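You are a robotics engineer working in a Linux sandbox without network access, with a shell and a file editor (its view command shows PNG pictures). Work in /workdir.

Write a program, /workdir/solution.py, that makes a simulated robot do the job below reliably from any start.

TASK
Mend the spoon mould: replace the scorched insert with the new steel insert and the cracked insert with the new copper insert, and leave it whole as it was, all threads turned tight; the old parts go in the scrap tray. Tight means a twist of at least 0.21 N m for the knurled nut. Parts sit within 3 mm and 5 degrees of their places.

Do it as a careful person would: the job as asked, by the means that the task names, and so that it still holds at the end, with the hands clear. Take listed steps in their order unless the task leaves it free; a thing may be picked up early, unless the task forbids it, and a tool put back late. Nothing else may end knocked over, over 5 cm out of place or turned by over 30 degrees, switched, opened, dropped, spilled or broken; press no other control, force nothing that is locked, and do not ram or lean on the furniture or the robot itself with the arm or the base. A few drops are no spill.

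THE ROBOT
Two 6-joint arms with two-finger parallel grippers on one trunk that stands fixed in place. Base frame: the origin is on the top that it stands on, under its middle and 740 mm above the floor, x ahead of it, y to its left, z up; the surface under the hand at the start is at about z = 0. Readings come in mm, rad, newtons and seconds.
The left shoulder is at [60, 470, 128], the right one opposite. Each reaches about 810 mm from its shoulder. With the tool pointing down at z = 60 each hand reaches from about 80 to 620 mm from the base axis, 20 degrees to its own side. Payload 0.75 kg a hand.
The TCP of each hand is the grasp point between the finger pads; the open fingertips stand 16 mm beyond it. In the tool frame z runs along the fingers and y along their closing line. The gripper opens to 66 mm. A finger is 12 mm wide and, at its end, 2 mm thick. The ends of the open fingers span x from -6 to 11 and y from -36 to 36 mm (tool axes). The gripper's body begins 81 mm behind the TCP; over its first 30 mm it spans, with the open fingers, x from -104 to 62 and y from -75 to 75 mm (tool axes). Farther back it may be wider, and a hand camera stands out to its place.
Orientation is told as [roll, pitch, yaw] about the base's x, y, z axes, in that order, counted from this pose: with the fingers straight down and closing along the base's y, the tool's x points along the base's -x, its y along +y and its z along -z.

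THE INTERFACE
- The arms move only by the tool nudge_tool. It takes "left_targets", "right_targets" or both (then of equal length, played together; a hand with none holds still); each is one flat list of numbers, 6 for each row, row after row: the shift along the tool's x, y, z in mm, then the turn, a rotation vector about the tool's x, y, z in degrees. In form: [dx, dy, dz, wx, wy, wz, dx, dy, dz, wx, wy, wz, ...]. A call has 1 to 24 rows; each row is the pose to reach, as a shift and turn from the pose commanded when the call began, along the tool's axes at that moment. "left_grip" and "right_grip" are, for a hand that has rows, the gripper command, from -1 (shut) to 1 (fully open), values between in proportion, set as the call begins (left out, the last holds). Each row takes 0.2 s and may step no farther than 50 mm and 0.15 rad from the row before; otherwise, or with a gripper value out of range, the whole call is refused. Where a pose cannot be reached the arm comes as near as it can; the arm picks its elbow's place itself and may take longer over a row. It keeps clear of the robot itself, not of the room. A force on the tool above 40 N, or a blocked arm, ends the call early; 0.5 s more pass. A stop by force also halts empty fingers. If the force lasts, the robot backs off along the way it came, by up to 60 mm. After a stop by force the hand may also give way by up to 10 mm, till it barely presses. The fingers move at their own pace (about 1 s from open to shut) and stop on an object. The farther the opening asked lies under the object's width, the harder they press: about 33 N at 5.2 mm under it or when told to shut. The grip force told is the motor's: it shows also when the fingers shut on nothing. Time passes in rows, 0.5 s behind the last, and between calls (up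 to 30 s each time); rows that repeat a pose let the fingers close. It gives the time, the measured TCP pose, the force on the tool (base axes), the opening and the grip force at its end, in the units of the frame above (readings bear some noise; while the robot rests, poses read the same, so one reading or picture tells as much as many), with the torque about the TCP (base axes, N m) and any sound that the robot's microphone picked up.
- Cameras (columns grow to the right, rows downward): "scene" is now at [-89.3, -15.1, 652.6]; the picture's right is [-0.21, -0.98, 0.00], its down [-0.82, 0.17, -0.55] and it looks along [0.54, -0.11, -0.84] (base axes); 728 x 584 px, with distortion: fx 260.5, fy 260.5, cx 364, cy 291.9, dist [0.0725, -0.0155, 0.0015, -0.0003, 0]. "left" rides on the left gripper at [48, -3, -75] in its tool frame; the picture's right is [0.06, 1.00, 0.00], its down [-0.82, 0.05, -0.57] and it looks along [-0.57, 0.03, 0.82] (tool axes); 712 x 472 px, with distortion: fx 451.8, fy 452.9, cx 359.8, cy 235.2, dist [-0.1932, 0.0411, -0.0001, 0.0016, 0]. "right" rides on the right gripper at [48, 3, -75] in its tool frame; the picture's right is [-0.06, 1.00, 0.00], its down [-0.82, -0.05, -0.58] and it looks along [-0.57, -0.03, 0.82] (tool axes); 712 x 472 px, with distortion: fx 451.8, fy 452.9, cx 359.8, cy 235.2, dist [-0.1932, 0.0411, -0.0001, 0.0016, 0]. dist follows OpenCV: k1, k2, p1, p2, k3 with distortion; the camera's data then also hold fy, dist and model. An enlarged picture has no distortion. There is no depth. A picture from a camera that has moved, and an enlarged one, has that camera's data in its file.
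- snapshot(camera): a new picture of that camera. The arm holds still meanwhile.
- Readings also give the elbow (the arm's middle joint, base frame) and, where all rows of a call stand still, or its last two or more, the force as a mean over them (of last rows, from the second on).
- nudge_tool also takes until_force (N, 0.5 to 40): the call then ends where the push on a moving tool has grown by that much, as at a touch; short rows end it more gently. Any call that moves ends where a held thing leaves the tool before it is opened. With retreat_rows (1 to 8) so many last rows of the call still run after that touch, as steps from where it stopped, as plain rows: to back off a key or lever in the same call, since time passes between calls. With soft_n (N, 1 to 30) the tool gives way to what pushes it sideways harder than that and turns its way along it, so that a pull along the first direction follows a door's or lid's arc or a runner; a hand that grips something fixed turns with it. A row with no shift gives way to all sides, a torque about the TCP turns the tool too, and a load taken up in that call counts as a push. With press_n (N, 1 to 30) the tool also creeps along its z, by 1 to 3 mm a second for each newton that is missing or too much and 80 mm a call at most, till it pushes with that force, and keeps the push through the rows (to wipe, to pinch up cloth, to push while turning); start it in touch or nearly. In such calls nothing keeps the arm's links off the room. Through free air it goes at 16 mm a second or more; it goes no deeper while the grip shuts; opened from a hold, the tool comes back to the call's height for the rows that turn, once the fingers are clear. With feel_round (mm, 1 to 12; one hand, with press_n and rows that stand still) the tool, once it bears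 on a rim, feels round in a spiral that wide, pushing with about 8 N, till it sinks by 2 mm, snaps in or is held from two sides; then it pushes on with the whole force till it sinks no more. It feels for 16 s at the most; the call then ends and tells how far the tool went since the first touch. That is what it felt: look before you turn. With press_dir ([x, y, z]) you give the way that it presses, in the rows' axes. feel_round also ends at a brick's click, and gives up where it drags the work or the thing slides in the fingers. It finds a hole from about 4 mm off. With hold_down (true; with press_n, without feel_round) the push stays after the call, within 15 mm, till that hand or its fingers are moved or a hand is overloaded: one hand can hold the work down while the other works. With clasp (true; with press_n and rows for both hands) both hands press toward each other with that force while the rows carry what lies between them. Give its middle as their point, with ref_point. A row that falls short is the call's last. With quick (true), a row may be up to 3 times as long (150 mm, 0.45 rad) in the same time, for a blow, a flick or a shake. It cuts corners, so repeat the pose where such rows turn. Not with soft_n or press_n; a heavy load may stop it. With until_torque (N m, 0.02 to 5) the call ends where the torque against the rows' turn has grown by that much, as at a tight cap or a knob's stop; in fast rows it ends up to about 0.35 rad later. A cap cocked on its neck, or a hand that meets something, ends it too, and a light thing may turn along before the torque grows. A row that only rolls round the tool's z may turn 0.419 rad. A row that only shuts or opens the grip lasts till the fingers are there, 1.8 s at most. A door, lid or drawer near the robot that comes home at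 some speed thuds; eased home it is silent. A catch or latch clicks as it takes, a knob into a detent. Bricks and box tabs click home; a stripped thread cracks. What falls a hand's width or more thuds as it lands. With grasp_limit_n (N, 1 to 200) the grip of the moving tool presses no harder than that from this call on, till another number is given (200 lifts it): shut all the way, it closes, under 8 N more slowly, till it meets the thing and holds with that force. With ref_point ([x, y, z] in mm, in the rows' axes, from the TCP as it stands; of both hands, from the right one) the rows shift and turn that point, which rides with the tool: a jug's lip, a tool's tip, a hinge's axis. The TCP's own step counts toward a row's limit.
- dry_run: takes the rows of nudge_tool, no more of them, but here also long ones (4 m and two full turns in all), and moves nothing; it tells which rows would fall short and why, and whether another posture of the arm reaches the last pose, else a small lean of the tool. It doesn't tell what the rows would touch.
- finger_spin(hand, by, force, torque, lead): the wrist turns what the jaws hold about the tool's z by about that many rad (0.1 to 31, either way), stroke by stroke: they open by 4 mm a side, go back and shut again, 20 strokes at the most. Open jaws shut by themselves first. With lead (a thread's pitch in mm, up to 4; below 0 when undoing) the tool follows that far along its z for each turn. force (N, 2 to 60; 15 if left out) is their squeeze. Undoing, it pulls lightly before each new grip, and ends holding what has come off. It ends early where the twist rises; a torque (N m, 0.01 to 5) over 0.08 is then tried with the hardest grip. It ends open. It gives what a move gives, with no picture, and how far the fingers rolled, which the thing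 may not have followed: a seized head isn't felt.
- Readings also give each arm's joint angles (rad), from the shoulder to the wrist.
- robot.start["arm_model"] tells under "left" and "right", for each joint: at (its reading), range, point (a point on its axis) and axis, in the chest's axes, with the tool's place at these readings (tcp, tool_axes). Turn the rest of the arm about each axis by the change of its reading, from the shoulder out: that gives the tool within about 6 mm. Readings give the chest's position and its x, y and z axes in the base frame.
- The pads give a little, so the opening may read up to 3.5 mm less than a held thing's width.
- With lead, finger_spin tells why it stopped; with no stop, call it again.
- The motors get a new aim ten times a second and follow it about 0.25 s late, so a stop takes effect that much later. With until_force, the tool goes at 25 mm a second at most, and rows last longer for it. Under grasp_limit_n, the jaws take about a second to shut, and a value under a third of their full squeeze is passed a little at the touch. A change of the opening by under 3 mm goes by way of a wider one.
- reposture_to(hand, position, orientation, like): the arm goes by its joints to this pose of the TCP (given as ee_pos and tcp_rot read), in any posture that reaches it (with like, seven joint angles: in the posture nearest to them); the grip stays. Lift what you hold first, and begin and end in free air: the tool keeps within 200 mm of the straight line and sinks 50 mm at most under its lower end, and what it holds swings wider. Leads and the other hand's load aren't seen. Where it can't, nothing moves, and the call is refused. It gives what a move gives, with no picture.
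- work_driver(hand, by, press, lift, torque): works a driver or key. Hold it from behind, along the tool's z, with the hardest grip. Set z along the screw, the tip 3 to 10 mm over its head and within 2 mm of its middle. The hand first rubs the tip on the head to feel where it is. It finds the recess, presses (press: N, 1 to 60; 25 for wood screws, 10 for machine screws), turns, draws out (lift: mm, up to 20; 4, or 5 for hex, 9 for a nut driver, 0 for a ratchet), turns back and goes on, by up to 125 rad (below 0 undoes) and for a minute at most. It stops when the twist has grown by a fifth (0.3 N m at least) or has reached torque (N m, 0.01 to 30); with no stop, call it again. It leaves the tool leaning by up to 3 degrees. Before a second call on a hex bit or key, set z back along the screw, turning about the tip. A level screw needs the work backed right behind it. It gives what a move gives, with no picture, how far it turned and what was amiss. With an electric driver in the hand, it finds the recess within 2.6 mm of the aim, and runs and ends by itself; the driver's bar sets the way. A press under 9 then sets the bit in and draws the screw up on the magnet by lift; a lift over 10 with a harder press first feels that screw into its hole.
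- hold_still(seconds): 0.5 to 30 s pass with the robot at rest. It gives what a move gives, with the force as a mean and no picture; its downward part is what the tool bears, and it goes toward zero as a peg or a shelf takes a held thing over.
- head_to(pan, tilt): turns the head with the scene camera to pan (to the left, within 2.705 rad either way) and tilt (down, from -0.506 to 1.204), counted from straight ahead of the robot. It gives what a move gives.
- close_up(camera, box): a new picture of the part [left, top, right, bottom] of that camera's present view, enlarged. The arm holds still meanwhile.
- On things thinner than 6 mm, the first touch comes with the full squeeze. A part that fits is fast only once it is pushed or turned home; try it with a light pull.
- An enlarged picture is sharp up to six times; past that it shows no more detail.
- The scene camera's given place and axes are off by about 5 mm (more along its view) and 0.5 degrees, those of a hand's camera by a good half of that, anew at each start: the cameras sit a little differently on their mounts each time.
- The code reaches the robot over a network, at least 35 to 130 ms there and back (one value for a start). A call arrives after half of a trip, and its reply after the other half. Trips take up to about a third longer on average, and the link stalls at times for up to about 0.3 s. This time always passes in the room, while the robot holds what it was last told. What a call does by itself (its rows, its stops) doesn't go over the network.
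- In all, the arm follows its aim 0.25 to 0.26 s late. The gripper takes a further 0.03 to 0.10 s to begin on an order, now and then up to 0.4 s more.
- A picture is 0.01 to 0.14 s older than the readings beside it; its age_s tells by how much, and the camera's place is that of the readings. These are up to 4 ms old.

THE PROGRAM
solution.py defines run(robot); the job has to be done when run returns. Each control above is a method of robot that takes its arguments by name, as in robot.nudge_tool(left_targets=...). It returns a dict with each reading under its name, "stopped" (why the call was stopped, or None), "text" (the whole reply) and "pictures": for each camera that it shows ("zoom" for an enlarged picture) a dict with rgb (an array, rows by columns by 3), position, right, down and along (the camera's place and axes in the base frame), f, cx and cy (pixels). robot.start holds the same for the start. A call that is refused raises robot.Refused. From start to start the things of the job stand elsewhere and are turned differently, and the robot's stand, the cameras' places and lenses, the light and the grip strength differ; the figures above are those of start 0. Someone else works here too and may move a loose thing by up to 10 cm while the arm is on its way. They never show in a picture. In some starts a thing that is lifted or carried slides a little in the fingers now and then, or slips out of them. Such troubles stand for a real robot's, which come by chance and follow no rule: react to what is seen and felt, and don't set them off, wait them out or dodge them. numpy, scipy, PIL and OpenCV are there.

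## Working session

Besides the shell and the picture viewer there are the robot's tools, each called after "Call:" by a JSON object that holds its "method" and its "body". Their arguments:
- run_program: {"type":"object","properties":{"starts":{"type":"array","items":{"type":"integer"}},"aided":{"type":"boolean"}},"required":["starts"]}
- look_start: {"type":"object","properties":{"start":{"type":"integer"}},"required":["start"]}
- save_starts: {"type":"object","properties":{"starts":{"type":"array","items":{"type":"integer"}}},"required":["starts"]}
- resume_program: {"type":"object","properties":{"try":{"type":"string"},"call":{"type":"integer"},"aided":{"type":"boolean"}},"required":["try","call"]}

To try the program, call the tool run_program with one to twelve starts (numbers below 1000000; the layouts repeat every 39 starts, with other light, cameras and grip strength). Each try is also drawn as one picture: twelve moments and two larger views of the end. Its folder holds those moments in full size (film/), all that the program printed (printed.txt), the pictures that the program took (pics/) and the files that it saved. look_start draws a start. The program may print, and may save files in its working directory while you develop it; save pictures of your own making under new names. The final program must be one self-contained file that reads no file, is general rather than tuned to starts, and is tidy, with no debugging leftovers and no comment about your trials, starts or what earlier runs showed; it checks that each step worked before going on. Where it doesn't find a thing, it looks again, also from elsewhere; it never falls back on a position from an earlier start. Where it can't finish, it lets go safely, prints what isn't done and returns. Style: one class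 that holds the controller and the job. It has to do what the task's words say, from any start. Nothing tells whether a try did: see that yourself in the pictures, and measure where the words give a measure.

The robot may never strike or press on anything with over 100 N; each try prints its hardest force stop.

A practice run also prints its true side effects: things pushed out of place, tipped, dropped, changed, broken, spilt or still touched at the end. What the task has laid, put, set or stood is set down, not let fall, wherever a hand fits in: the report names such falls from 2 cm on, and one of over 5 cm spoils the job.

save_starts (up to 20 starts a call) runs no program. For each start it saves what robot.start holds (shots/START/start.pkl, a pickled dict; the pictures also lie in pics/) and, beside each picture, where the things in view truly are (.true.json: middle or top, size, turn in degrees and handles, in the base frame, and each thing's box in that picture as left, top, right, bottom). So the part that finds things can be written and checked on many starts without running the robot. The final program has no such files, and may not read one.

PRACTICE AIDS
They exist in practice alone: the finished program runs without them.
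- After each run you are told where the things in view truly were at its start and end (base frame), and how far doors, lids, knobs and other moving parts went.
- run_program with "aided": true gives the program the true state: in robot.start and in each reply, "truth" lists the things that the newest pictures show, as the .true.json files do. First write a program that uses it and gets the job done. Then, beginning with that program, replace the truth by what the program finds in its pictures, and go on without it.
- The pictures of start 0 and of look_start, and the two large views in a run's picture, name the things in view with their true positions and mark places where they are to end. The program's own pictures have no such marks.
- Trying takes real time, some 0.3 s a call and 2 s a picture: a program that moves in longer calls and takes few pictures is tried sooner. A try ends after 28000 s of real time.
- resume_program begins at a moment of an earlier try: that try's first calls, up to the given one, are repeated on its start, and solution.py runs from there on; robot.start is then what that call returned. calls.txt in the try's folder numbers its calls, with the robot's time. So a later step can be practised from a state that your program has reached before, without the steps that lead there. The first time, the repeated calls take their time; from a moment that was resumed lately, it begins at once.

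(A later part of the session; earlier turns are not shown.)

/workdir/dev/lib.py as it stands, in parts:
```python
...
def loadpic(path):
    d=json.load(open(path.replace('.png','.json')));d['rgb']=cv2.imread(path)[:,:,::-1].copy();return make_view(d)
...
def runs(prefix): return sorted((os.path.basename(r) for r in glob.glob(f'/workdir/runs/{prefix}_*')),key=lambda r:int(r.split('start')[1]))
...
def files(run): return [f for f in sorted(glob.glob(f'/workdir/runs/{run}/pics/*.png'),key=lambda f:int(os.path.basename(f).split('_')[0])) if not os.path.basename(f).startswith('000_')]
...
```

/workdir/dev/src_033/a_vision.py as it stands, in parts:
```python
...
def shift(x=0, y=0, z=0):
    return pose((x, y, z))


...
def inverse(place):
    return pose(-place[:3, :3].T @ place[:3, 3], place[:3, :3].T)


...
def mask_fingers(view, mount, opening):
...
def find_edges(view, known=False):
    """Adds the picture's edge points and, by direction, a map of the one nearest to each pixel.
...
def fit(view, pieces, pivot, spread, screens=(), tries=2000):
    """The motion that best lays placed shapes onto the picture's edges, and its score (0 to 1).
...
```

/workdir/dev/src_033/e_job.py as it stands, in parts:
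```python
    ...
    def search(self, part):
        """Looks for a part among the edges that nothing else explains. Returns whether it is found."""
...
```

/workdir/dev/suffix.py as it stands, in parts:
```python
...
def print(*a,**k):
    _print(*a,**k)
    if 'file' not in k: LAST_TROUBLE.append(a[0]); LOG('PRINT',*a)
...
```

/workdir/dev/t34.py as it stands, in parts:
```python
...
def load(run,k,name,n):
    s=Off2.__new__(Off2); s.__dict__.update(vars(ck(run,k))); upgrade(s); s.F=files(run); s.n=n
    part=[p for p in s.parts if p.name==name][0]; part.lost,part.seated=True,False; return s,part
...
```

View /workdir/dev/m.png

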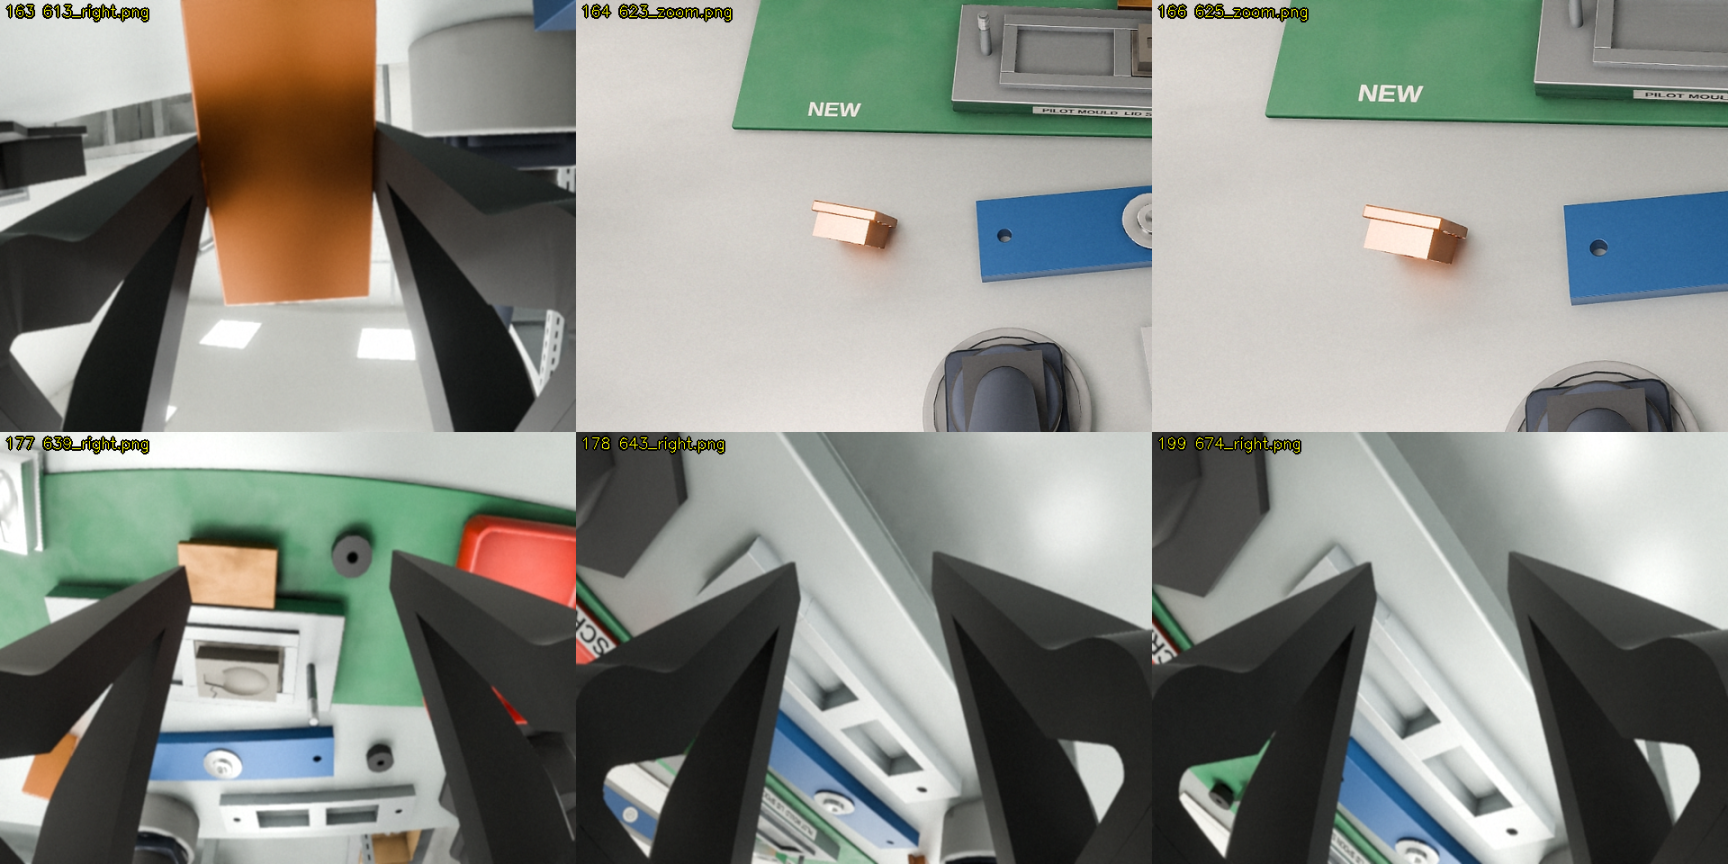

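```bash
cd /workdir; cat > dev/t40.py <<'EOF'
exec(open('/workdir/dev/lib.py').read())
import re,collections
rows=[]
for pre in ('026','027','028','029','030','031','032','033'):
  for run in runs(pre):
    step=None
    if not os.path.exists(f'/workdir/runs/{run}/log.txt'): continue
    for l in open(f'/workdir/runs/{run}/log.txt'):
        m=re.search(r'===== (\d+)',l)
        if m: step=int(m.group(1))
        m=re.search(r"p(\d+)  sight (\w+) \[(.*?)\] fix",l)
        if m:
            sc=[float(x.strip("' ")) for x in m.group(3).split(',') if x.strip()]
            held='held' in l
            if sc: rows.append((run,step,int(m.group(1)),held,sc))
by=collections.defaultdict(list)
for r in rows:
    if r[3] and r[1] in(11,12): by[r[1],'head-mould'].append((r[4][-2] if len(r[4])>1 else 9,r)); by[r[1],'head-part'].append((r[4][-1],r)); by[r[1],'grip'].append((r[4][0],r))
    else: by[r[1],'held' if r[3] else 'empty'].append((r[4][-1],r))
for k in sorted(by,key=str):
    a=sorted(by[k],key=lambda x:x[0]); s=np.array([x[0] for x in a])
    print(k,len(s),np.round(np.percentile(s,[0,2,10,50,100]),2).tolist(),[(x[1][0],x[1][2],x[0]) for x in a[:4] if x[0]<.6])
EOF
python dev/t40.py; sed -n 1,228p src/d_control.py
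```

```text
(0, 'empty') 120 [0.74, 0.77, 0.81, 0.86, 0.9] []
(1, 'empty') 24 [0.82, 0.82, 0.84, 0.86, 0.91] []
(10, 'empty') 39 [0.6, 0.62, 0.66, 0.71, 0.77] []
(10, 'held') 88 [0.51, 0.53, 0.57, 0.67, 0.77] [('033_start122', 163, 0.51), ('033_start122', 151, 0.53), ('033_start122', 187, 0.53), ('033_start122', 211, 0.53)]
(11, 'empty') 38 [0.63, 0.66, 0.7, 0.76, 0.84] []
(11, 'grip') 110 [0.16, 0.69, 0.77, 0.84, 0.88] [('031_start78', 204, 0.16), ('029_start41', 157, 0.23)]
(11, 'head-mould') 110 [0.16, 0.67, 0.71, 0.78, 0.85] [('031_start78', 204, 0.16)]
(11, 'head-part') 110 [0.0, 0.73, 0.76, 0.82, 0.92] [('032_start121', 360, 0.0), ('031_start78', 204, 0.24)]
(12, 'empty') 39 [0.82, 0.84, 0.85, 0.87, 0.9] []
(12, 'grip') 107 [0.46, 0.76, 0.78, 0.85, 0.88] [('033_start130', 191, 0.46)]
(12, 'head-mould') 107 [0.64, 0.65, 0.68, 0.74, 0.81] []
(12, 'head-part') 107 [0.84, 0.85, 0.88, 0.9, 0.95] []
(13, 'empty') 33 [0.74, 0.75, 0.75, 0.8, 0.84] []
(13, 'held') 103 [0.71, 0.72, 0.75, 0.81, 0.87] []
(14, 'empty') 33 [0.76, 0.77, 0.78, 0.81, 0.87] []
(14, 'held') 68 [0.74, 0.76, 0.79, 0.83, 0.88] []
(15, 'empty') 101 [0.71, 0.73, 0.76, 0.8, 0.86] []
(16, 'empty') 99 [0.77, 0.77, 0.79, 0.82, 0.89] []
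(17, 'empty') 99 [0.76, 0.77, 0.78, 0.82, 0.89] []
(18, 'empty') 102 [0.71, 0.72, 0.76, 0.8, 0.87] []
(19, 'empty') 102 [0.77, 0.78, 0.79, 0.82, 0.89] []
(2, 'empty') 108 [0.75, 0.77, 0.8, 0.84, 0.89] []
(3, 'empty') 126 [0.82, 0.82, 0.84, 0.87, 0.91] []
(4, 'empty') 106 [0.83, 0.83, 0.85, 0.88, 0.91] []
(5, 'empty') 104 [0.71, 0.73, 0.78, 0.84, 0.92] []
(6, 'empty') 24 [0.56, 0.59, 0.68, 0.72, 0.78] [('027_start1', 45, 0.56)]
(7, 'empty') 90 [0.66, 0.66, 0.69, 0.74, 0.79] []
(8, 'empty') 52 [0.5, 0.5, 0.51, 0.68, 0.77] [('033_start133', 74, 0.5), ('033_start133', 94, 0.5), ('033_start133', 114, 0.5), ('033_start133', 104, 0.51)]
(8, 'held') 108 [0.69, 0.7, 0.72, 0.79, 0.88] []
(9, 'empty') 76 [0.62, 0.64, 0.68, 0.73, 0.79] []


class MouldMender:
    """The controller of both arms and the job that they do."""

    def __init__(self, robot):
        self.robot, self.readings = robot, robot.start
        self.left, self.right = self.arms = [make_arm(side, robot.start) for side in ("left", "right")]
        for arm in self.arms:
            arm.aim, arm.angles = self.reading(arm), self.joint_angles(arm)
        self.head, self.head_fix = None, IDENTITY
        self.mould = self.board = None
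        self.tray = make_part("scrap tray", TRAY, "red")
        self.nuts = [make_part(f"{side} nut", NUT, "black", shift(x, 0, 61) @ turn("z", outward))
                     for side, x, outward in (("left", -102, 180), ("right", 102, 0))]
        self.plate = make_part("sprue plate", PLATE, "blue", shift(z=45))
        self.frame = make_part("retainer frame", FRAME, "grey", shift(z=29))
        self.scorched = make_part("scorched insert", INSERT, "brown", shift(-43, 0, 22))
        self.cracked = make_part("cracked insert", INSERT, "grey", shift(43, 0, 22))
        self.steel = make_part("steel insert", INSERT, "grey")
        self.copper = make_part("copper insert", INSERT, "copper")
        self.parts = [*self.nuts, self.plate, self.frame, self.scorched, self.cracked, self.steel,
                      self.copper]
        self.relay, self.chance = [], np.random.default_rng(0)

    # ------------------------------------------------------------ where the hands are

    def reading(self, arm):
        rotation = Rotation.from_euler("xyz", self.readings[arm.side + "_tcp_rot"]).as_matrix()
        return pose(self.readings[arm.side + "_ee_pos"], rotation) @ POINTING_DOWN

    def joint_angles(self, arm):
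        """The angles that go with the tool's reading, corrected by what the cameras have shown."""
        told = np.array(self.readings[arm.side + "_joint angles"])[JOINTS]
        return solve(arm, self.reading(arm), told) + arm.bias

    def hand(self, arm):
        return hand_at(arm, self.joint_angles(arm))

    def held_at(self, arm):
        return self.hand(arm) @ arm.in_hand

    def opening(self, arm):
        return self.readings[arm.side + "_width"]

    def push(self, arm):
        """How hard the hand presses down; below zero it pulls up."""
        return self.readings[arm.side + "_wrist_force"][2]

    def correct(self, arm, hand):
        """Shares the error of the hand's pose out among the joints and the arm's stand."""
        for _ in range(3):
            slopes = np.hstack([forward(arm, self.joint_angles(arm))[1], np.eye(6)[:, :3]])
            error = difference(hand, self.hand(arm))
            step = DOUBT * np.linalg.lstsq(slopes * DOUBT, error, rcond=None)[0]
            arm.bias, arm.angles = arm.bias + step[:6], arm.angles + step[:6]
            arm.offset = arm.offset + step[6:]

    # ------------------------------------------------------------ moving

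    def send(self, arm, aims, opening=None, **options):
        """Commands the tool through these poses. Returns why it was stopped, if it was."""
        rows = [inverse(arm.aim) @ aim for aim in aims]
        options[arm.side + "_targets"] = [
            float(value) for row in rows for value in (*row[:3, 3], *np.degrees(rotation_vector(row)))]
        if opening is not None:
            options[arm.side + "_grip"] = float(opening / 33 - 1)
        self.readings = self.robot.nudge_tool(**options)
        arm.aim = aims[-1]
        if self.readings["stopped"]:
            self.start_afresh(arm)
        return self.readings["stopped"]

    def start_afresh(self, arm):
        """Goes on from where the arm is, after a call that did not end on its last row."""
        arm.aim, arm.angles, arm.anchored = self.reading(arm), self.joint_angles(arm), False

    def anchor(self, arm):
        """Sets the commanded pose outright; all rows count from it, and a stop leaves it in doubt."""
        arm.anchored = True
        orientation = Rotation.from_matrix((arm.aim @ POINTING_DOWN)[:3, :3]).as_euler("xyz")
        self.readings = self.robot.reposture_to(
            hand=arm.side, position=arm.aim[:3, 3].tolist(), orientation=orientation.tolist(),
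            like=list(self.readings[arm.side + "_joint angles"]))
        arm.angles = self.joint_angles(arm)

    def drive(self, arm, path, free, opening=None):
        """Takes the arm through joint angles, each command leading by the joint's sag and slack.

        Both are learnt from where the arm comes to rest, but only in free air.
        """
        aims, heading = [], np.zeros(6)
        for angles in path:
            moving = np.abs(angles - arm.angles) > STILL
            heading = np.where(moving, np.sign(angles - arm.angles), heading)
            arm.angles = np.where(moving, angles, arm.angles)
            aims.append(forward(arm, arm.angles - arm.bias + arm.sag + arm.slack * heading)[0])
        aims = as_rows(arm.aim, aims)
        for first in range(0, len(aims), 24):
            stopped = self.send(arm, aims[first:first + 24], opening)
            require(not stopped, f"the {arm.side} arm was {stopped}")
        if free:
            require(self.push(arm) < 18, f"the {arm.side} hand has met something")
            reached = self.joint_angles(arm)
            short = arm.angles - reached
            if np.abs(short).max() > 0.08:
                self.start_afresh(arm)
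                self.anchor(arm)
                raise RuntimeError(f"the {arm.side} arm did not get where it was sent")
            short -= 0.5 * np.clip(short, -2 * SCATTER, 2 * SCATTER)
            slack = np.clip(arm.slack + 0.35 * short * heading, 0.5 * SLACK, 2 * SLACK)
            arm.sag = np.clip(arm.sag + short - (slack - arm.slack) * heading, -MOST_SAG, MOST_SAG)
            arm.slack, arm.angles = slack, reached

    def glide(self, arm, goal, pace=12, free=True):
        self.drive(arm, plan(arm, [goal], pace), free)

    def feel(self, arm, path, lag=5, push=12):
        """Steps through joint angles, up or down. Returns whether it got through.

        It stops where the hand lags that far behind, or has begun to press down that much harder.
        """
        lightest, sense = np.inf, np.sign(hand_at(arm, path[-1])[2, 3] - self.hand(arm)[2, 3])
        for angles in path:
            self.drive(arm, [angles], free=False)
            behind = sense * (hand_at(arm, angles)[2, 3] - self.hand(arm)[2, 3])
            if behind > lag or self.push(arm) > (min(lightest + push, 20) if behind > 2 else 20):
                return False
            lightest = min(lightest, max(self.push(arm), 0))
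        return True

    def lift(self, arm, height):
        """Takes up the held part's weight with the shoulder, then raises it that high.

        A part in its proper grip is levelled on the way. Returns whether it came.
        """
        start, place = self.hand(arm)[2, 3], self.held_at(arm)
        if arm.makeshift:
            goal = shift(z=height - moved(place, arm.held.shape.points)[:, 2].min()) @ self.hand(arm)
        else:
            goal = level(place, height) @ inverse(arm.in_hand)
        while self.hand(arm)[2, 3] < start + 1.5:
            if self.push(arm) < -26 or hand_at(arm, arm.angles)[2, 3] > start + 35:
                return False
            self.drive(arm, [arm.angles + shoulder_step(arm, arm.angles, 3)], free=False)
        reached = self.joint_angles(arm)
        arm.sag, arm.angles = np.clip(arm.sag + arm.angles - reached, -MOST_SAG, MOST_SAG), reached
        return self.feel(arm, plan(arm, [goal], 6), lag=14) or self.push(arm) > -12

    def relax(self, arm):
        """Takes the command back to where the arm is, so that it no longer pushes."""
        arm.angles = self.joint_angles(arm)
        self.drive(arm, [arm.angles], free=False)

    def settle(self, arm, goal, tolerance=0.55, lever=40):
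        """Edges the hand up to a goal in free air, moving as few of the sticky joints as it can.

        The miss is taken just beyond the fingertips; a turn counts as at the end of the lever.
        """
        goal = in_reach(arm, goal) @ shift(z=20)
        weights = np.array([1, 1, 0.3, 35, 35, lever])
        for _ in range(14):
            arm.angles = self.joint_angles(arm)
            place, slopes = forward(arm, arm.angles)
            miss = difference(goal, place @ shift(z=20)) * weights
            if np.linalg.norm(miss) < tolerance:
                break
            slopes[:3] += np.cross(slopes[3:].T, 20 * place[:3, 2]).T
            self.drive(arm, [arm.angles + best_step(slopes * weights[:, None], miss)] * 2, free=True)

    def travel(self, arm, goal, opening=None):
        """Takes the hand up, over everything on the table and down to a goal."""
        if goal is not arm.rest:
            self.rest(self.left if arm is self.right else self.right)
        arm.resting = False
        if not arm.anchored:
            self.anchor(arm)
        here = self.hand(arm)
        route = [here, goal]
        if np.linalg.norm(difference(goal, here) * [1, 1, 0, 0, 0, 150]) > 25:
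            points = np.vstack([hand_outline(66), (0, 0, 27),
                                *([moved(arm.in_hand, arm.held.shape.points)] if arm.held else [])])
            height = CLEAR_HEIGHT - min((points @ end[2, :3]).min() for end in route)
            ends = [shift(z=max(0, height - end[2, 3])) @ end for end in route]
            route[1:1] = [ends[0], off_mast(ends[0]), off_mast(ends[1]), ends[1]]
        goals = [after for before, after in zip(route, route[1:]) if np.abs(after - before).max() > 1e-6]
        self.drive(arm, plan(arm, goals, 30), True, opening)

    def rest(self, *arms):
        """Takes arms out of the way of each other and of the head's camera."""
        for arm in arms:
            if not arm.resting:
                self.travel(arm, arm.rest)
                arm.resting = True

    # ------------------------------------------------------------ taking pictures

    def calibrate(self, arm):
        """Finds how the hand camera sits on its mount from where it sees the open fingers."""
        fits, spread = [], (2, 2, 4, 0.3, 0.3, 0.3)
        for aside in (0, 40, -40):
            if aside:
                self.travel(arm, arm.rest @ turn("z", aside), 66)
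            view = find_edges(make_view(self.robot.snapshot(camera=arm.side)["pictures"][arm.side]))
            view.pose = arm.mount
            fits.append(fit(view, [(FINGERS, IDENTITY)], arm.mount, spread, tries=30000))
            if score_of(fits[-1]) > 0.9:
                break
        motion, score = max(fits, key=score_of)
        require(score > 0.78, f"the {arm.side} camera does not see its fingers")
        arm.mount, arm.calibrated = inverse(motion) @ arm.mount, True

    def glance(self, arm):
        view = make_view(self.robot.snapshot(camera=arm.side)["pictures"][arm.side])
        view.pose = self.hand(arm) @ arm.mount
        mask_fingers(view, arm.mount, self.opening(arm))
        return find_edges(view)

    def scan(self, centre, reach):
        """An enlarged picture, from the head, of what lies within reach of a point."""
        centre = moved(inverse(self.head_fix @ self.head.pose), centre)
        middle = project(self.head, centre)
        half = np.array([1, 0.8]) * reach * self.head.focal / centre[2]
        middle = np.clip(middle, half, [self.head.width, self.head.height] - half)
        box = [int(round(value)) for value in (*(middle - half), *(middle + half))]
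        view = make_view(self.robot.close_up(camera="scene", box=box)["pictures"]["zoom"])
        view.pose = self.head_fix @ view.pose
        return find_edges(view)
```

```bash
cd /workdir; cat dev/show.py; python dev/show.py 033_start122 2 1 150 151 163; cp dev/m.png dev/m1.png; python dev/show.py 033_start133 2 1 74; python - <<'EOF'
import cv2,numpy as np
a=cv2.imread('/workdir/dev/m1.png');b=cv2.imread('/workdir/dev/m.png');print(a.shape,b.shape)
h,w=a.shape[0]//2,a.shape[1]//2
a[h:,w:]=b[:h,:w];cv2.imwrite('/workdir/dev/m.png',a)
EOF
```

```text
"""show.py RUN cols scale pic[:k] ...  overlays of the fits made on those pictures"""
exec(open('/workdir/dev/lib.py').read())
run=sys.argv[1]; F=files(run); d=pickle.load(open(f'/workdir/runs/{run}/log.pkl','rb')); ims=[]
if not os.path.exists(f'/workdir/runs/{run}/ck_00_0.pkl'): F=F[1:]
for a in sys.argv[4:]:
    n=int(a); v=loadpic(F[n-1]); img=None; t=''
    fs=[f for f in d['fits'] if f['pic']==n][-3:]
    for f,col in zip(fs,((255,0,255),(0,255,255),(0,0,255))):
        v.pose=f['pose']; img=draw(v,[(globals()[s],f['motion']@p) for s,p in f['pieces']],[(globals()[s],p) for s,p in f['screens']],img,col); t+=' %.2f'%f['score']
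    ims.append(label(img if img is not None else v.rgb[:,:,::-1].copy(),a+t))
sheet(ims,int(sys.argv[2]),float(sys.argv[3]))
(944, 1424, 3) (472, 1424, 3)
```

View /workdir/dev/m.png

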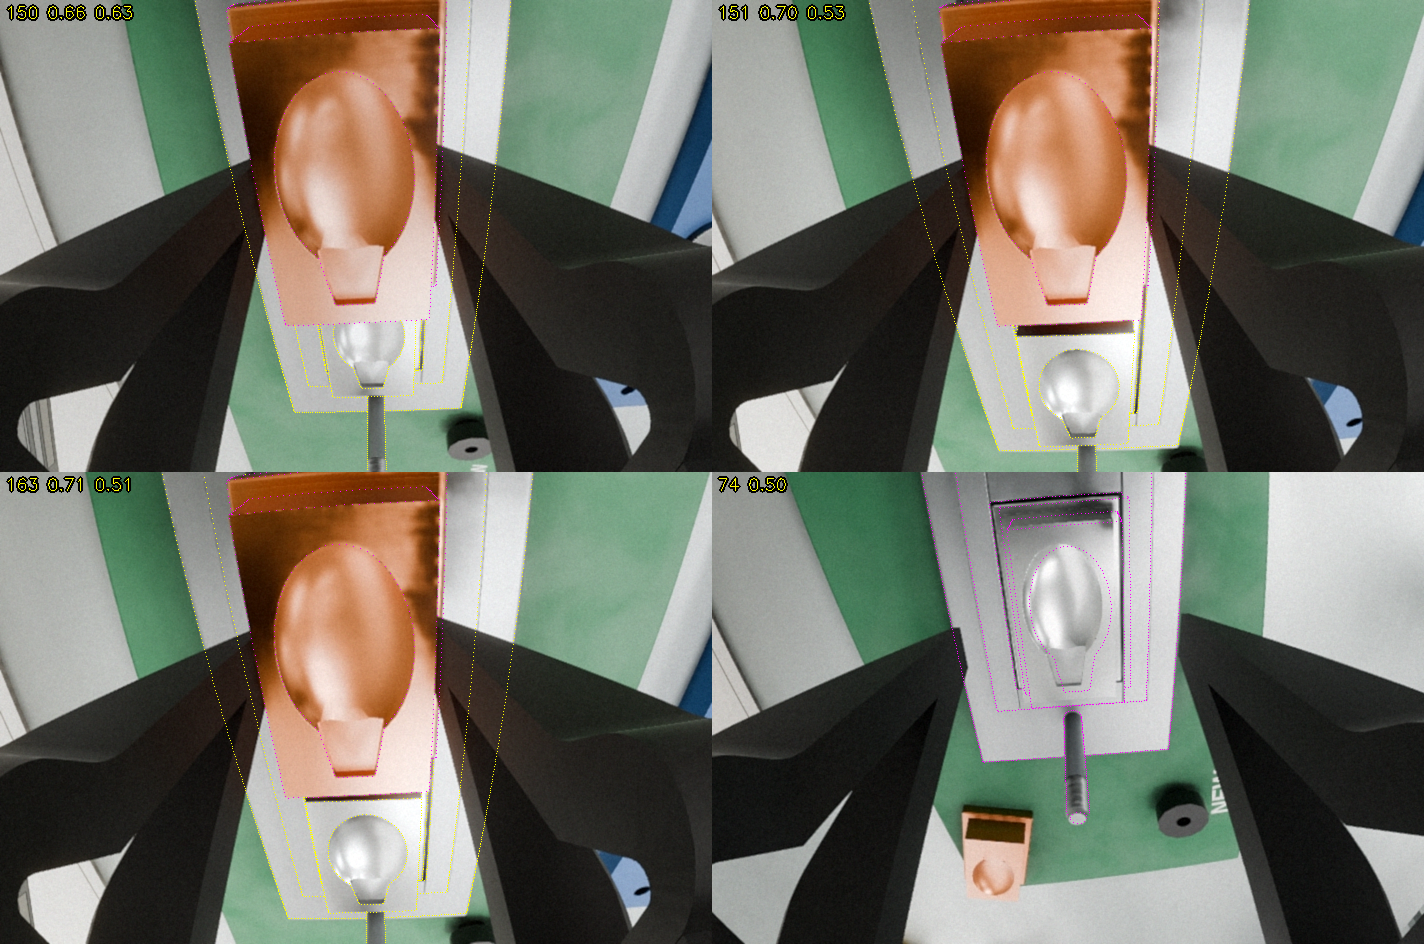

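```bash
cd /workdir; cat > dev/t41.py <<'EOF'
exec(open('/workdir/dev/lib.py').read())
import re,collections
rng=np.random.default_rng(1); out=collections.defaultdict(list)
t0=time.time()
for run in runs('033')[:6]:
    d=pickle.load(open(f'/workdir/runs/{run}/log.pkl','rb'));F=files(run)
    fs=[f for f in d['fits'] if f['pieces'][0][0]=='BOLSTER' and f['mount'] is not None]
    for i in rng.choice(len(fs),10,replace=False):
        f=fs[i]; v=loadpic(F[f['pic']-1]); v.pose=f['pose']; mask_fingers(v,f['mount'],f['opening']); find_edges(v)
        P=[(globals()[s],f['motion']@p) for s,p in f['pieces']]; S=[(globals()[s],p) for s,p in f['screens']]
        M=P[0][1]
        for dist in (8,15,40):
          for a in (0,rng.uniform(0,6.28)):
            D=M@shift(dist*np.cos(a)*rng.choice([-1,1]),dist*np.sin(a))@inverse(M)
            for nm,sp,tr in (('narrow',(2,2,2,1,1,1),2000),('wide',(6,6,6,3,3,3),8000)):
                m,s=fit(v,[(a_,D@p) for a_,p in P],f['pivot'],sp,S,tr)
                e=np.linalg.norm((m@D@f['pivot'])[:3,3]-f['pivot'][:3,3])
                out[nm,dist,'along' if a==0 else 'any',e>2.5].append(s)
for k in sorted(out): print(k,len(out[k]),np.round(np.percentile(out[k],[0,50,90,100]),2).tolist())
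print(time.time()-t0)
EOF
python dev/t41.py
```

```text
('narrow', 8, 'along', np.False_) 37 [0.62, 0.81, 0.87, 0.9]
('narrow', 8, 'along', np.True_) 23 [0.37, 0.59, 0.72, 0.79]
('narrow', 8, 'any', np.False_) 50 [0.5, 0.8, 0.87, 0.91]
('narrow', 8, 'any', np.True_) 10 [0.41, 0.6, 0.67, 0.74]
('narrow', 15, 'along', np.True_) 60 [0.33, 0.49, 0.58, 0.76]
('narrow', 15, 'any', np.True_) 60 [0.23, 0.39, 0.55, 0.6]
('narrow', 40, 'along', np.True_) 60 [0.22, 0.36, 0.53, 0.67]
('narrow', 40, 'any', np.True_) 60 [0.0, 0.12, 0.28, 0.59]
('wide', 8, 'along', np.False_) 60 [0.53, 0.78, 0.88, 0.91]
('wide', 8, 'any', np.False_) 60 [0.54, 0.79, 0.88, 0.9]
('wide', 15, 'along', np.False_) 59 [0.52, 0.79, 0.88, 0.9]
('wide', 15, 'along', np.True_) 1 [0.82, 0.82, 0.82, 0.82]
('wide', 15, 'any', np.False_) 56 [0.52, 0.79, 0.88, 0.91]
('wide', 15, 'any', np.True_) 4 [0.53, 0.61, 0.77, 0.82]
('wide', 40, 'along', np.True_) 60 [0.31, 0.41, 0.59, 0.65]
('wide', 40, 'any', np.True_) 60 [0.11, 0.32, 0.5, 0.66]
135.92641806602478
```

```bash
cd /workdir; cat runs/0*/log.txt 2>/dev/null | grep -a "MOVED" | sed 's/.*MOVED //; s/ \[.*//' | sort | uniq -c; grep -a "MOVED mould" runs/0*/log.txt | cut -c1-200 | head; cat runs/0{29,30,31,32,33}*/log.txt | grep -a "PRINT While" | sed 's/.*PRINT While [^:]*: //' | sort | uniq -c | sort -rn; cat dev/sub.py; sed -n 1,168p src/b_arm.py
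```

```text
     26 copper insert
     20 cracked insert
      1 mould leaflet
     32 retainer frame
     35 scorched insert
      6 scrap tray
     21 sprue plate
     14 steel insert
runs/033_start117/log.txt: 819  1118 p223 MOVED mould leaflet [509.0, -171.0, 133.0] -90.0 -> [630.0, -187.0, 133.0] -97.0 tilt 0
    130 dropped on purpose.
     24 the right hand has met something.
     16 the mould is not where it was.
     14 the right arm did not get where it was sent.
     10 neither insert looks scorched.
      8 the retainer frame can't be set upright.
      7 the fingers did not close on the retainer frame.
      6 the steel insert is not where it was.
      6 the steel insert can't be taken the right way round.
      6 the scorched insert can't be set upright.
      6 the retainer frame is not where it was.
      6 the left hand has met something.
      6 the fingers can't get at the steel insert.
      5 the scorched insert is not where it was.
      5 the left nut is not where it was.
      5 the fingers can't get at the sprue plate.
      3 the right arm was stopped in row 1 (right hand): the force on the tool passed its limit at 40 N (the readings are from after the stop); the commanded pose is now the measured one.
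      3 the retainer frame met something where it was to lie.
      2 the right arm was stopped in row 6 (right hand): the force on the tool passed its limit at 40 N (the readings are from after the stop); the commanded pose is now the measured one.
      2 the right arm was stopped in row 5 (right hand): the force on the tool passed its limit at 40 N (the readings are from after the stop); the commanded pose is now the measured one.
      2 the right arm was stopped in row 1 (right hand): the held thing left the tool; the commanded pose is now the measured one.
      2 the fingers did not close on the scorched insert.
      2 the copper insert is not where it was.
      1 the wrist was stopped.
      1 the steel insert met something on its spot.
      1 the steel insert is stuck.
      1 the steel insert does not sit right.
      1 the sprue plate does not go into its seat.
      1 the scorched insert met something on its spot.
      1 the scorched insert has slipped out.
      1 the right nut is stuck.
      1 the right nut is not tight.
      1 the right arm was stopped in row 9 (right hand): the held thing left the tool; the commanded pose is now the measured one.
      1 the right arm was stopped in row 7 (right hand): the held thing left the tool; the commanded pose is now the measured one.
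      1 the right arm was stopped in row 7 (right hand): the force on the tool passed its limit at 40 N (the readings are from after the stop); the commanded pose is now the measured one.
      1 the right arm was stopped in row 3 (right hand): the force on the tool passed its limit at 40 N (the readings are from after the stop); the commanded pose is now the measured one.
      1 the right arm was stopped in row 24 (right hand): the force on the tool passed its limit at 40 N (the readings are from after the stop); the commanded pose is now the measured one.
      1 the right arm was stopped in row 16 (right hand): the force on the tool passed its limit at 40 N (the readings are from after the stop); the commanded pose is now the measured one.
      1 the right arm was stopped in row 13 (right hand): the held thing left the tool; the commanded pose is now the measured one.
      1 the right arm was stopped in row 10 (right hand): the held thing left the tool; the commanded pose is now the measured one.
      1 the right arm was stopped in row 1 (right hand): the force on the tool passed its limit at 45 N (the readings are from after the stop); the commanded pose is now the measured one.
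      1 the retainer frame is not seen in the hand.
      1 the retainer frame does not go into its seat.
      1 the left nut is not tight.
      1 the left arm was stopped in row 8 (left hand): the held thing left the tool; the commanded pose is now the measured one.
      1 the left arm was stopped in row 11 (left hand): the held thing left the tool; the commanded pose is now the measured one.
      1 the left arm was stopped in row 10 (left hand): the held thing left the tool; the commanded pose is now the measured one.
      1 the left arm was stopped in row 1 (left hand): the held thing left the tool; the commanded pose is now the measured one.
      1 the fingers did not close on the steel insert.
      1 the copper insert is stuck.
      1 the copper insert can't be set upright.
def sub(f,a,b,n=1):
    s=open(f).read(); assert s.count(a)>=1,(f,a); assert n==0 or s.count(a)==n,(f,a,s.count(a)); open(f,'w').write(s.replace(a,b))
A,B,C,D,E=['/workdir/src/'+x for x in('a_vision.py','b_arm.py','c_parts.py','d_control.py','e_job.py')]
S='/workdir/dev/suffix.py'


# ---------------------------------------------------------------- the arms

JOINTS = [0, 1, 3, 4, 5, 6]
SLACK = np.array([2.7, 15.5, 6.0, 2.0, 2.8, 3.2]) / 1000
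SCATTER = np.array([1.2, 2.0, 2.0, 2.5, 3.0, 4.0]) / 1000
DOUBT = np.r_[np.radians([0.6, 0.5, 0.6, 1.8, 1.5, 2.4]), 4, 4, 1.5]
STILL, MOST_SAG = 0.0003, 0.08
ROLL_LIMIT = 2.92
HAND_LENGTH, WRIST_REACH, LADEN_REACH, CLEAR_HEIGHT = 200, 588, 562, 105
POINTING_DOWN = turn("y", 180)
FROM_ABOVE = turn("x", 180)


def make_arm(side, start):
    """An arm's kinematics, with room for what is learnt about it while it works."""
    links, chest = start["arm_model"][side], np.array(start["chest position"])
    axes = np.array(links["axis"])[JOINTS]
    sign = 1 if side == "left" else -1
    camera = np.array([[0.0598 * sign, 0.9982, 0], [-0.8169, 0.0489 * sign, -0.5746],
                       [-0.5736, 0.0343 * sign, 0.8184]]).T
    pivots = np.array(links["point"])[JOINTS] + chest
    tool_axes = Rotation.from_matrix(np.array(links["tool_axes"]).T).as_matrix()
    return SimpleNamespace(
        side=side, zero=np.array(links["at"])[JOINTS], limits=np.array(links["range"])[JOINTS],
        axes=axes / np.linalg.norm(axes, axis=1)[:, None], pivots=pivots, shoulder=pivots[1],
        tool=pose(links["tcp"] + chest, tool_axes),
        mount=pose((47.65, -2.9 * sign, -75.6), Rotation.from_matrix(camera).as_matrix()),
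        rest=shift(300, 440 * sign, 220) @ POINTING_DOWN,
        aim=None, angles=None, sag=np.zeros(6), slack=SLACK.copy(),
        empty_sag=None, bias=np.zeros(6), offset=np.zeros(3), calibrated=False, sighted=False,
        anchored=False, resting=False, held=None, in_hand=None, width=0, makeshift=False)


def forward(arm, angles):
    """The tool's pose and its Jacobian at these joint angles."""
    rotations = Rotation.from_rotvec(arm.axes * (angles - arm.zero)[:, None]).as_matrix()
    place, axes, pivots = IDENTITY, [], []
    for axis, pivot, rotation in zip(arm.axes, arm.pivots, rotations):
        axes.append(place[:3, :3] @ axis)
        pivots.append(moved(place, pivot))
        place = place @ pose(pivot - rotation @ pivot, rotation)
    place = place @ arm.tool
    return place, np.hstack([np.cross(axes, place[:3, 3] - np.array(pivots)), axes]).T


def solve(arm, goal, angles):
    """The joint angles near the given ones that bring the tool to the goal."""
    for _ in range(40):
        place, jacobian = forward(arm, angles)
        step = np.linalg.lstsq(jacobian, difference(goal, place), rcond=None)[0]
        angles = angles + step * min(1, 0.4 / (np.abs(step).max() + 1e-12))
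        if np.abs(step).max() < 1e-5:
            break
    return angles


def wrist_roll(arm, hands):
    """The bearing of upright hands from the shoulder, and their turn from the wrist's middle."""
    toward = hands[..., :2, 3] - arm.shoulder[:2]
    bearing = np.arctan2(toward[..., 1], toward[..., 0])
    return bearing, (np.arctan2(hands[..., 1, 0], hands[..., 0, 0]) - bearing) % (2 * np.pi) - np.pi


def posture(arm, goal):
    """Joint angles for a goal, with the elbow up and the wrist's roll within half a turn."""
    bearing, roll = wrist_roll(arm, goal)
    seed = np.array([bearing * arm.axes[0, 2], 0.3, 1.5, 0, 1.3, roll * np.sign(arm.axes[5, 2])])
    angles = solve(arm, goal, seed)
    angles[5] = (angles[5] + np.pi) % (2 * np.pi) - np.pi
    return angles


def leaned(arm, goal):
    """The goal, with the tool leaning outward as far as the arm needs to reach it.

    A heavy load shortens the reach: in a stretched arm, friction reads as a large force.
    """
    reach = LADEN_REACH if arm.held and arm.held.long else WRIST_REACH
    for _ in range(40):
        toward = arm.shoulder - moved(goal, (0, 0, -HAND_LENGTH))
        if np.linalg.norm(toward) < reach:
            break
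        axis = np.cross(toward, goal[:3, 2])
        lean = Rotation.from_rotvec(axis / np.linalg.norm(axis) * 0.01).as_matrix()
        goal = pose(goal[:3, 3], lean @ goal[:3, :3])
    return goal


def distance_from(arm, places):
    return np.linalg.norm(places[..., :2, 3] - (arm.shoulder + arm.offset)[:2], axis=-1)


def best_step(slopes, miss):
    """The step of joints that promises the least miss, given that any joint that moves scatters."""
    options = []
    for choice in range(1, 64):
        chosen = (choice >> np.arange(6)) % 2 > 0
        step = np.zeros(6)
        step[chosen] = np.linalg.lstsq(slopes[:, chosen], miss, rcond=0.01)[0]
        cost = ((miss - slopes @ step) ** 2).sum() + 0.5 * ((slopes * SCATTER * chosen) ** 2).sum()
        options.append((cost, choice, step))
    return min(options)[2]


def hand_at(arm, angles):
    return shift(*arm.offset) @ forward(arm, angles)[0]


def in_reach(arm, hand):
    """A pose of the hand in the arm's own terms, leaning if it has to."""
    return leaned(arm, shift(*-arm.offset) @ hand)


def can_reach(arm, hand):
    """Whether the hand gets to a pose past the mast, with a bent wrist and no joint at its end."""
    angles = posture(arm, in_reach(arm, hand))
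    spare = np.minimum(angles - arm.limits[:, 0], arm.limits[:, 1] - angles)
    links = np.linspace(arm.shoulder, moved(hand, (0, 0, -HAND_LENGTH)))
    return (np.linalg.norm(difference(hand, hand_at(arm, angles)) * [1, 1, 1, 10, 10, 10]) < 1.5
            and spare.min() > 0.12 and angles[4] > 0.4 and np.hypot(*links.T[:2]).min() > 62)


def off_mast(hand):
    """The nearest pose at which the gripper can turn without meeting the head's mast."""
    distance = np.linalg.norm(hand[:2, 3])
    return shift(*(hand[:2, 3] * max(0, 200 / distance - 1))) @ hand


def plan(arm, goals, pace):
    """Joint angles that take the hand along straight lines through the goals, pace apart."""
    path = [arm.angles]
    for goal in goals:
        goal = in_reach(arm, goal)
        first, last = path[-1], posture(arm, goal)
        start, slopes = forward(arm, first)
        line, way = goal[:3, 3] - start[:3, 3], last - first
        count = np.ceil(max(np.linalg.norm(line) / pace, np.linalg.norm(slopes[3:] @ way) / 0.1, 0.1))
        shares = np.arange(1, count + 1) / count
        if count > 2 and pace > 10:
            shares = np.r_[0.3 / count, shares[:-1], 1 - 0.4 / count, 1 - 0.1 / count, 1]
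        for share in shares:
            between = first + share * way
            place = pose(start[:3, 3] + share * line, forward(arm, between)[0][:3, :3])
            path.append(solve(arm, leaned(arm, place), between))
    return path[1:]


def as_rows(start, aims):
    """The same poses, with more between them where a step is too long for one row."""
    rows = []
    for before, after in zip([start, *aims], aims):
        step = difference(inverse(before) @ after, IDENTITY)
        count = int(max(np.linalg.norm(step[:3]) / 48, np.linalg.norm(step[3:]) / 0.14)) + 1
        rows.extend(before @ twists(np.outer(np.arange(1, count + 1) / count, step)))
    return rows


def shoulder_step(arm, angles, rise):
    """The turn of the shoulder alone that raises the tool by that much."""
    return np.eye(6)[1] * rise / forward(arm, angles)[1][2, 1]


def poised(arm, hand, height):
    """The pose above a hand's pose from which the shoulder alone brings it down there."""
    angles = posture(arm, in_reach(arm, hand))
    return hand_at(arm, angles + shoulder_step(arm, angles, height))
```

```bash
cd /workdir; grep -a -B32 -A14 "MOVED mould leaflet" runs/033_start117/log.txt | grep -av "recognise" | cut -c1-190; cat runs/033_start117/printed.txt | tail -20
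```

```text
 772  1047 p204  grip ['0.82'] [-0.9  0.  -1.2] [ 0.  -0.7 -0.2] w 26.9 at [-178.6 -112.6   13. ] [ 0.5  0.5 -9.6] TRUE [-177.4 -116.7   13. ] yaw 15 tilt 1
 774  1057 p204  travel right [290.  -46.1 125.3] miss [-0.3 -1.4 -3.4]
 775  1057 p205  grip ['0.78'] [-0.9  0.1 -1.3] [ 0.2 -0.8 -0.2] w 26.9 at [-91.5   0.5 104.9] [ -0.   -0.5 179.9] TRUE [-92.4  -1.6 104. ] yaw -156 tilt 2
 775  1057 p205  sight right ['0.78', '0.87'] fix [ 0.1 -0.2 -0.2] [ 0.6  0.3 -0.1] held [-91.4   0.5 104.7] [  0.2  -1.1 179.8] TRUE [-92.4  -1.6 104. ] yaw -156 tilt 2
 780  1062 p205  settle 4 [-1.5 -0.8 -5.6] -> [-0.1  0.4  0.4] [ 0.2 -0.1  0.1] sag [  2.7 -28.8   0.3  -2.4  -5.4   3.5]
 781  1062 p206  grip ['0.78'] [-0.9  0.1 -1.3] [ 0.3 -0.7 -0.2] w 26.9 at [-102.     0.3   86.2] [ -0.3  -0.5 179.9] TRUE [-102.6   -2.    86. ] yaw -155 tilt 2
 781  1062 p206  sight right ['0.78', '0.83'] fix [-0.4 -0.1  0.6] [ 0.4  0.   0.1] held [-102.1   -0.1   86.9] [  -0.3   -0.9 -180. ] TRUE [-102.6   -2.    86. ] yaw -155 tilt 2
 783  1064 p206  settle 2 [ 0.3  0.4 -1.3] -> [-0.2  0.5 -0.4] [-0.4  0.1 -0.1] sag [  2.6 -27.2  -0.8  -0.8  -2.7   3.4]
 787  1067 p206  feel True plan [ -6.  -9. -12. -15.] got [ -6.4  -8.8 -13.6 -15.1] F [ 2  2 -1  2]
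 788  1067 p207  grip ['0.77'] [-0.9  0.1 -1.3] [ 0.3 -0.6 -0.2] w 26.9 at [-101.1    0.6   71.1] [   0.4    0.2 -180. ] TRUE [-101.4   -1.1   70. ] yaw -155 tilt 0
 790  1069 p207  feel False plan [-3.9 -7.8] got [-2.2 -2.2] F [ 10  16]
 791  1069 p208  grip ['0.74'] [-0.8  0.1 -1.4] [ 0.4 -0.8 -0.2] w 26.9 at [-101.5    1.3   69. ] [   0.3    0.4  179.9] TRUE [-102.4   -1.    68. ] yaw -156 tilt 0
 795  1074 p208  travel right [285.3 -18.5 153.5] miss [-0.8  1.2  2.4]
 796  1074 p209  sight right ['0.82'] fix [ 0.7  0.3  0.4] [-0.1 -0.  -0.2]
 796  1074 p209  observe left nut 0.84 [-102.1    1.    69.7] [   0.1    0.  -180. ] TRUE [-102.4   -1.    68. ] yaw -156 tilt 0
 796  1074 p209 ===== 14 fitting the right nut real 2202
 796  1074 p209  DRAG right nut [-28.  273.5  -3.6] [   2.9  -16.8 -100.3] TRUE [-102.4   -1.    68. ] yaw -156 tilt 0
 799  1089 p209 PRINT While fitting the right nut: the right hand has met something.
 799  1089 p209 RECOVER ['While fitting the right nut: the right hand has met something.']
 804  1100 p209  travel right [ 300. -440.  220.] miss [ 0.4 -1.7 -6.6]
 806  1100 p211  find_mould ['0.79'] [-0.2  0.5  0. ] [ 0.   0.   0.2]
 815  1100 p220  SEARCH right nut True pics 7 cpu 12 [124.4 -87.5   0.3] [  0.1  -0.4 -11.2] t0 TRUE [124.  -86.5   0. ] yaw -53 tilt 0
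 817  1100 p222  TAKE right nut right proper tilt 0 [  0.   0.  19.] [ 180.    0.    0.]
 818  1118 p222  travel right [ 226.2 -280.9   85.3] miss [-0.9  1.   0.1]
 819  1118 p223 MOVED mould leaflet [509.0, -171.0, 133.0] -90.0 -> [630.0, -187.0, 133.0] -97.0 tilt 0
 819  1118 p223  observe right nut 0.84 [121.2 -87.9   1.8] [  0.    0.3 -71.2] TRUE [124.  -86.5   0. ] yaw -53 tilt 0
 821  1120 p224  observe right nut 0.78 [122.  -87.4   1.3] [  0.7   0.2 -71.2] TRUE [124.  -86.5   0. ] yaw -53 tilt 0
 822  1121 p224  settle 1 [-0.3  1.8 -4.8] -> [ 0.3 -1.   0.4] [-0.2 -0.2 -0.1] sag [  5.  -17.3  -0.9  -3.2  -5.7   7.6]
 825  1124 p224  settle 2 [-1.2 -0.7  0.5] -> [ 0.5 -0.5 -1.4] [ 0.1  0.3 -0.1] sag [  3.  -16.6  -0.9  -0.7  -3.1   5.4]
 830  1128 p224  feel True plan [  5.    9.9  14.9] got [  5.   10.4  15.4] F [-8 -9 -9]
 830  1128 p224  lift True 4 25.566966805296687 [  0.3   0.2  18.9] sag [  2.3 -14.9  -1.4   0.1  -4.3   4.3]
 831  1128 p225  grip ['0.82'] [-0.4 -0.3  2.6] [-0.4 -0.   0. ] w 27.2 at [121.4 -86.1  20.6] [ -0.2   0.6 -71.5] TRUE [123.2 -85.3  19. ] yaw -52 tilt 0
 832  1134 p225  travel right [ 321.1 -224.7  129.2] miss [-0.4 -0.   1.7]
 833  1134 p226  grip ['0.83'] [-0.5 -0.4  2.7] [-0.6 -0.2  0. ] w 27.2 at [ 89.9   0.3  99.7] [-0.5  0.2 -0.1] TRUE [ 90.3   0.9  98. ] yaw 19 tilt 2
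 833  1134 p226  sight right ['0.83', '0.87'] fix [ 0.5 -0.3 -0.5] [-0.9 -0.1  0.6] held [ 90.6   0.7  99.2] [-0.5 -0.7  0.5] TRUE [ 90.3   0.9  98. ] yaw 19 tilt 2
 834  1136 p226  settle 0 [-0.1 -0.9 -1.1] -> [-0.1 -0.9 -1.1] [ 0.1 -0.  -0. ] sag [  2.1 -22.2   1.3  -0.8  -5.8   3.9]
 835  1136 p227  grip ['0.86'] [-0.5 -0.4  2.7] [-0.7 -0.3  0. ] w 27.2 at [ 100.8    0.9   87.7] [ 0.8  0.5  0. ] TRUE [ 101.4    1.1   87. ] yaw 18 tilt 1
 835  1136 p227  sight right ['0.86', '0.88'] fix [-0.  -0.  -0.4] [ 0.1  0.   0. ] held [ 100.8    0.8   87.3] [ 0.8  0.6  0.1] TRUE [ 101.4    1.1   87. ] yaw 18 tilt 1
 837  1138 p227  settle 2 [-0.1 -0.8 -1.7] -> [ 0.4  0.   0.1] [ 0.1 -0.2  0. ] sag [  3.3 -21.8   0.3  -0.7  -4.6   3.2]
While fitting the steel insert: dropped on purpose.
While fitting the steel insert: dropped on purpose.
While fitting the retainer frame: dropped on purpose.
While fitting the retainer frame: the right hand has met something.
While fitting the right nut: the right hand has met something.
The mould is mended.
calls 1043 clock 1462.9 real 2753
```

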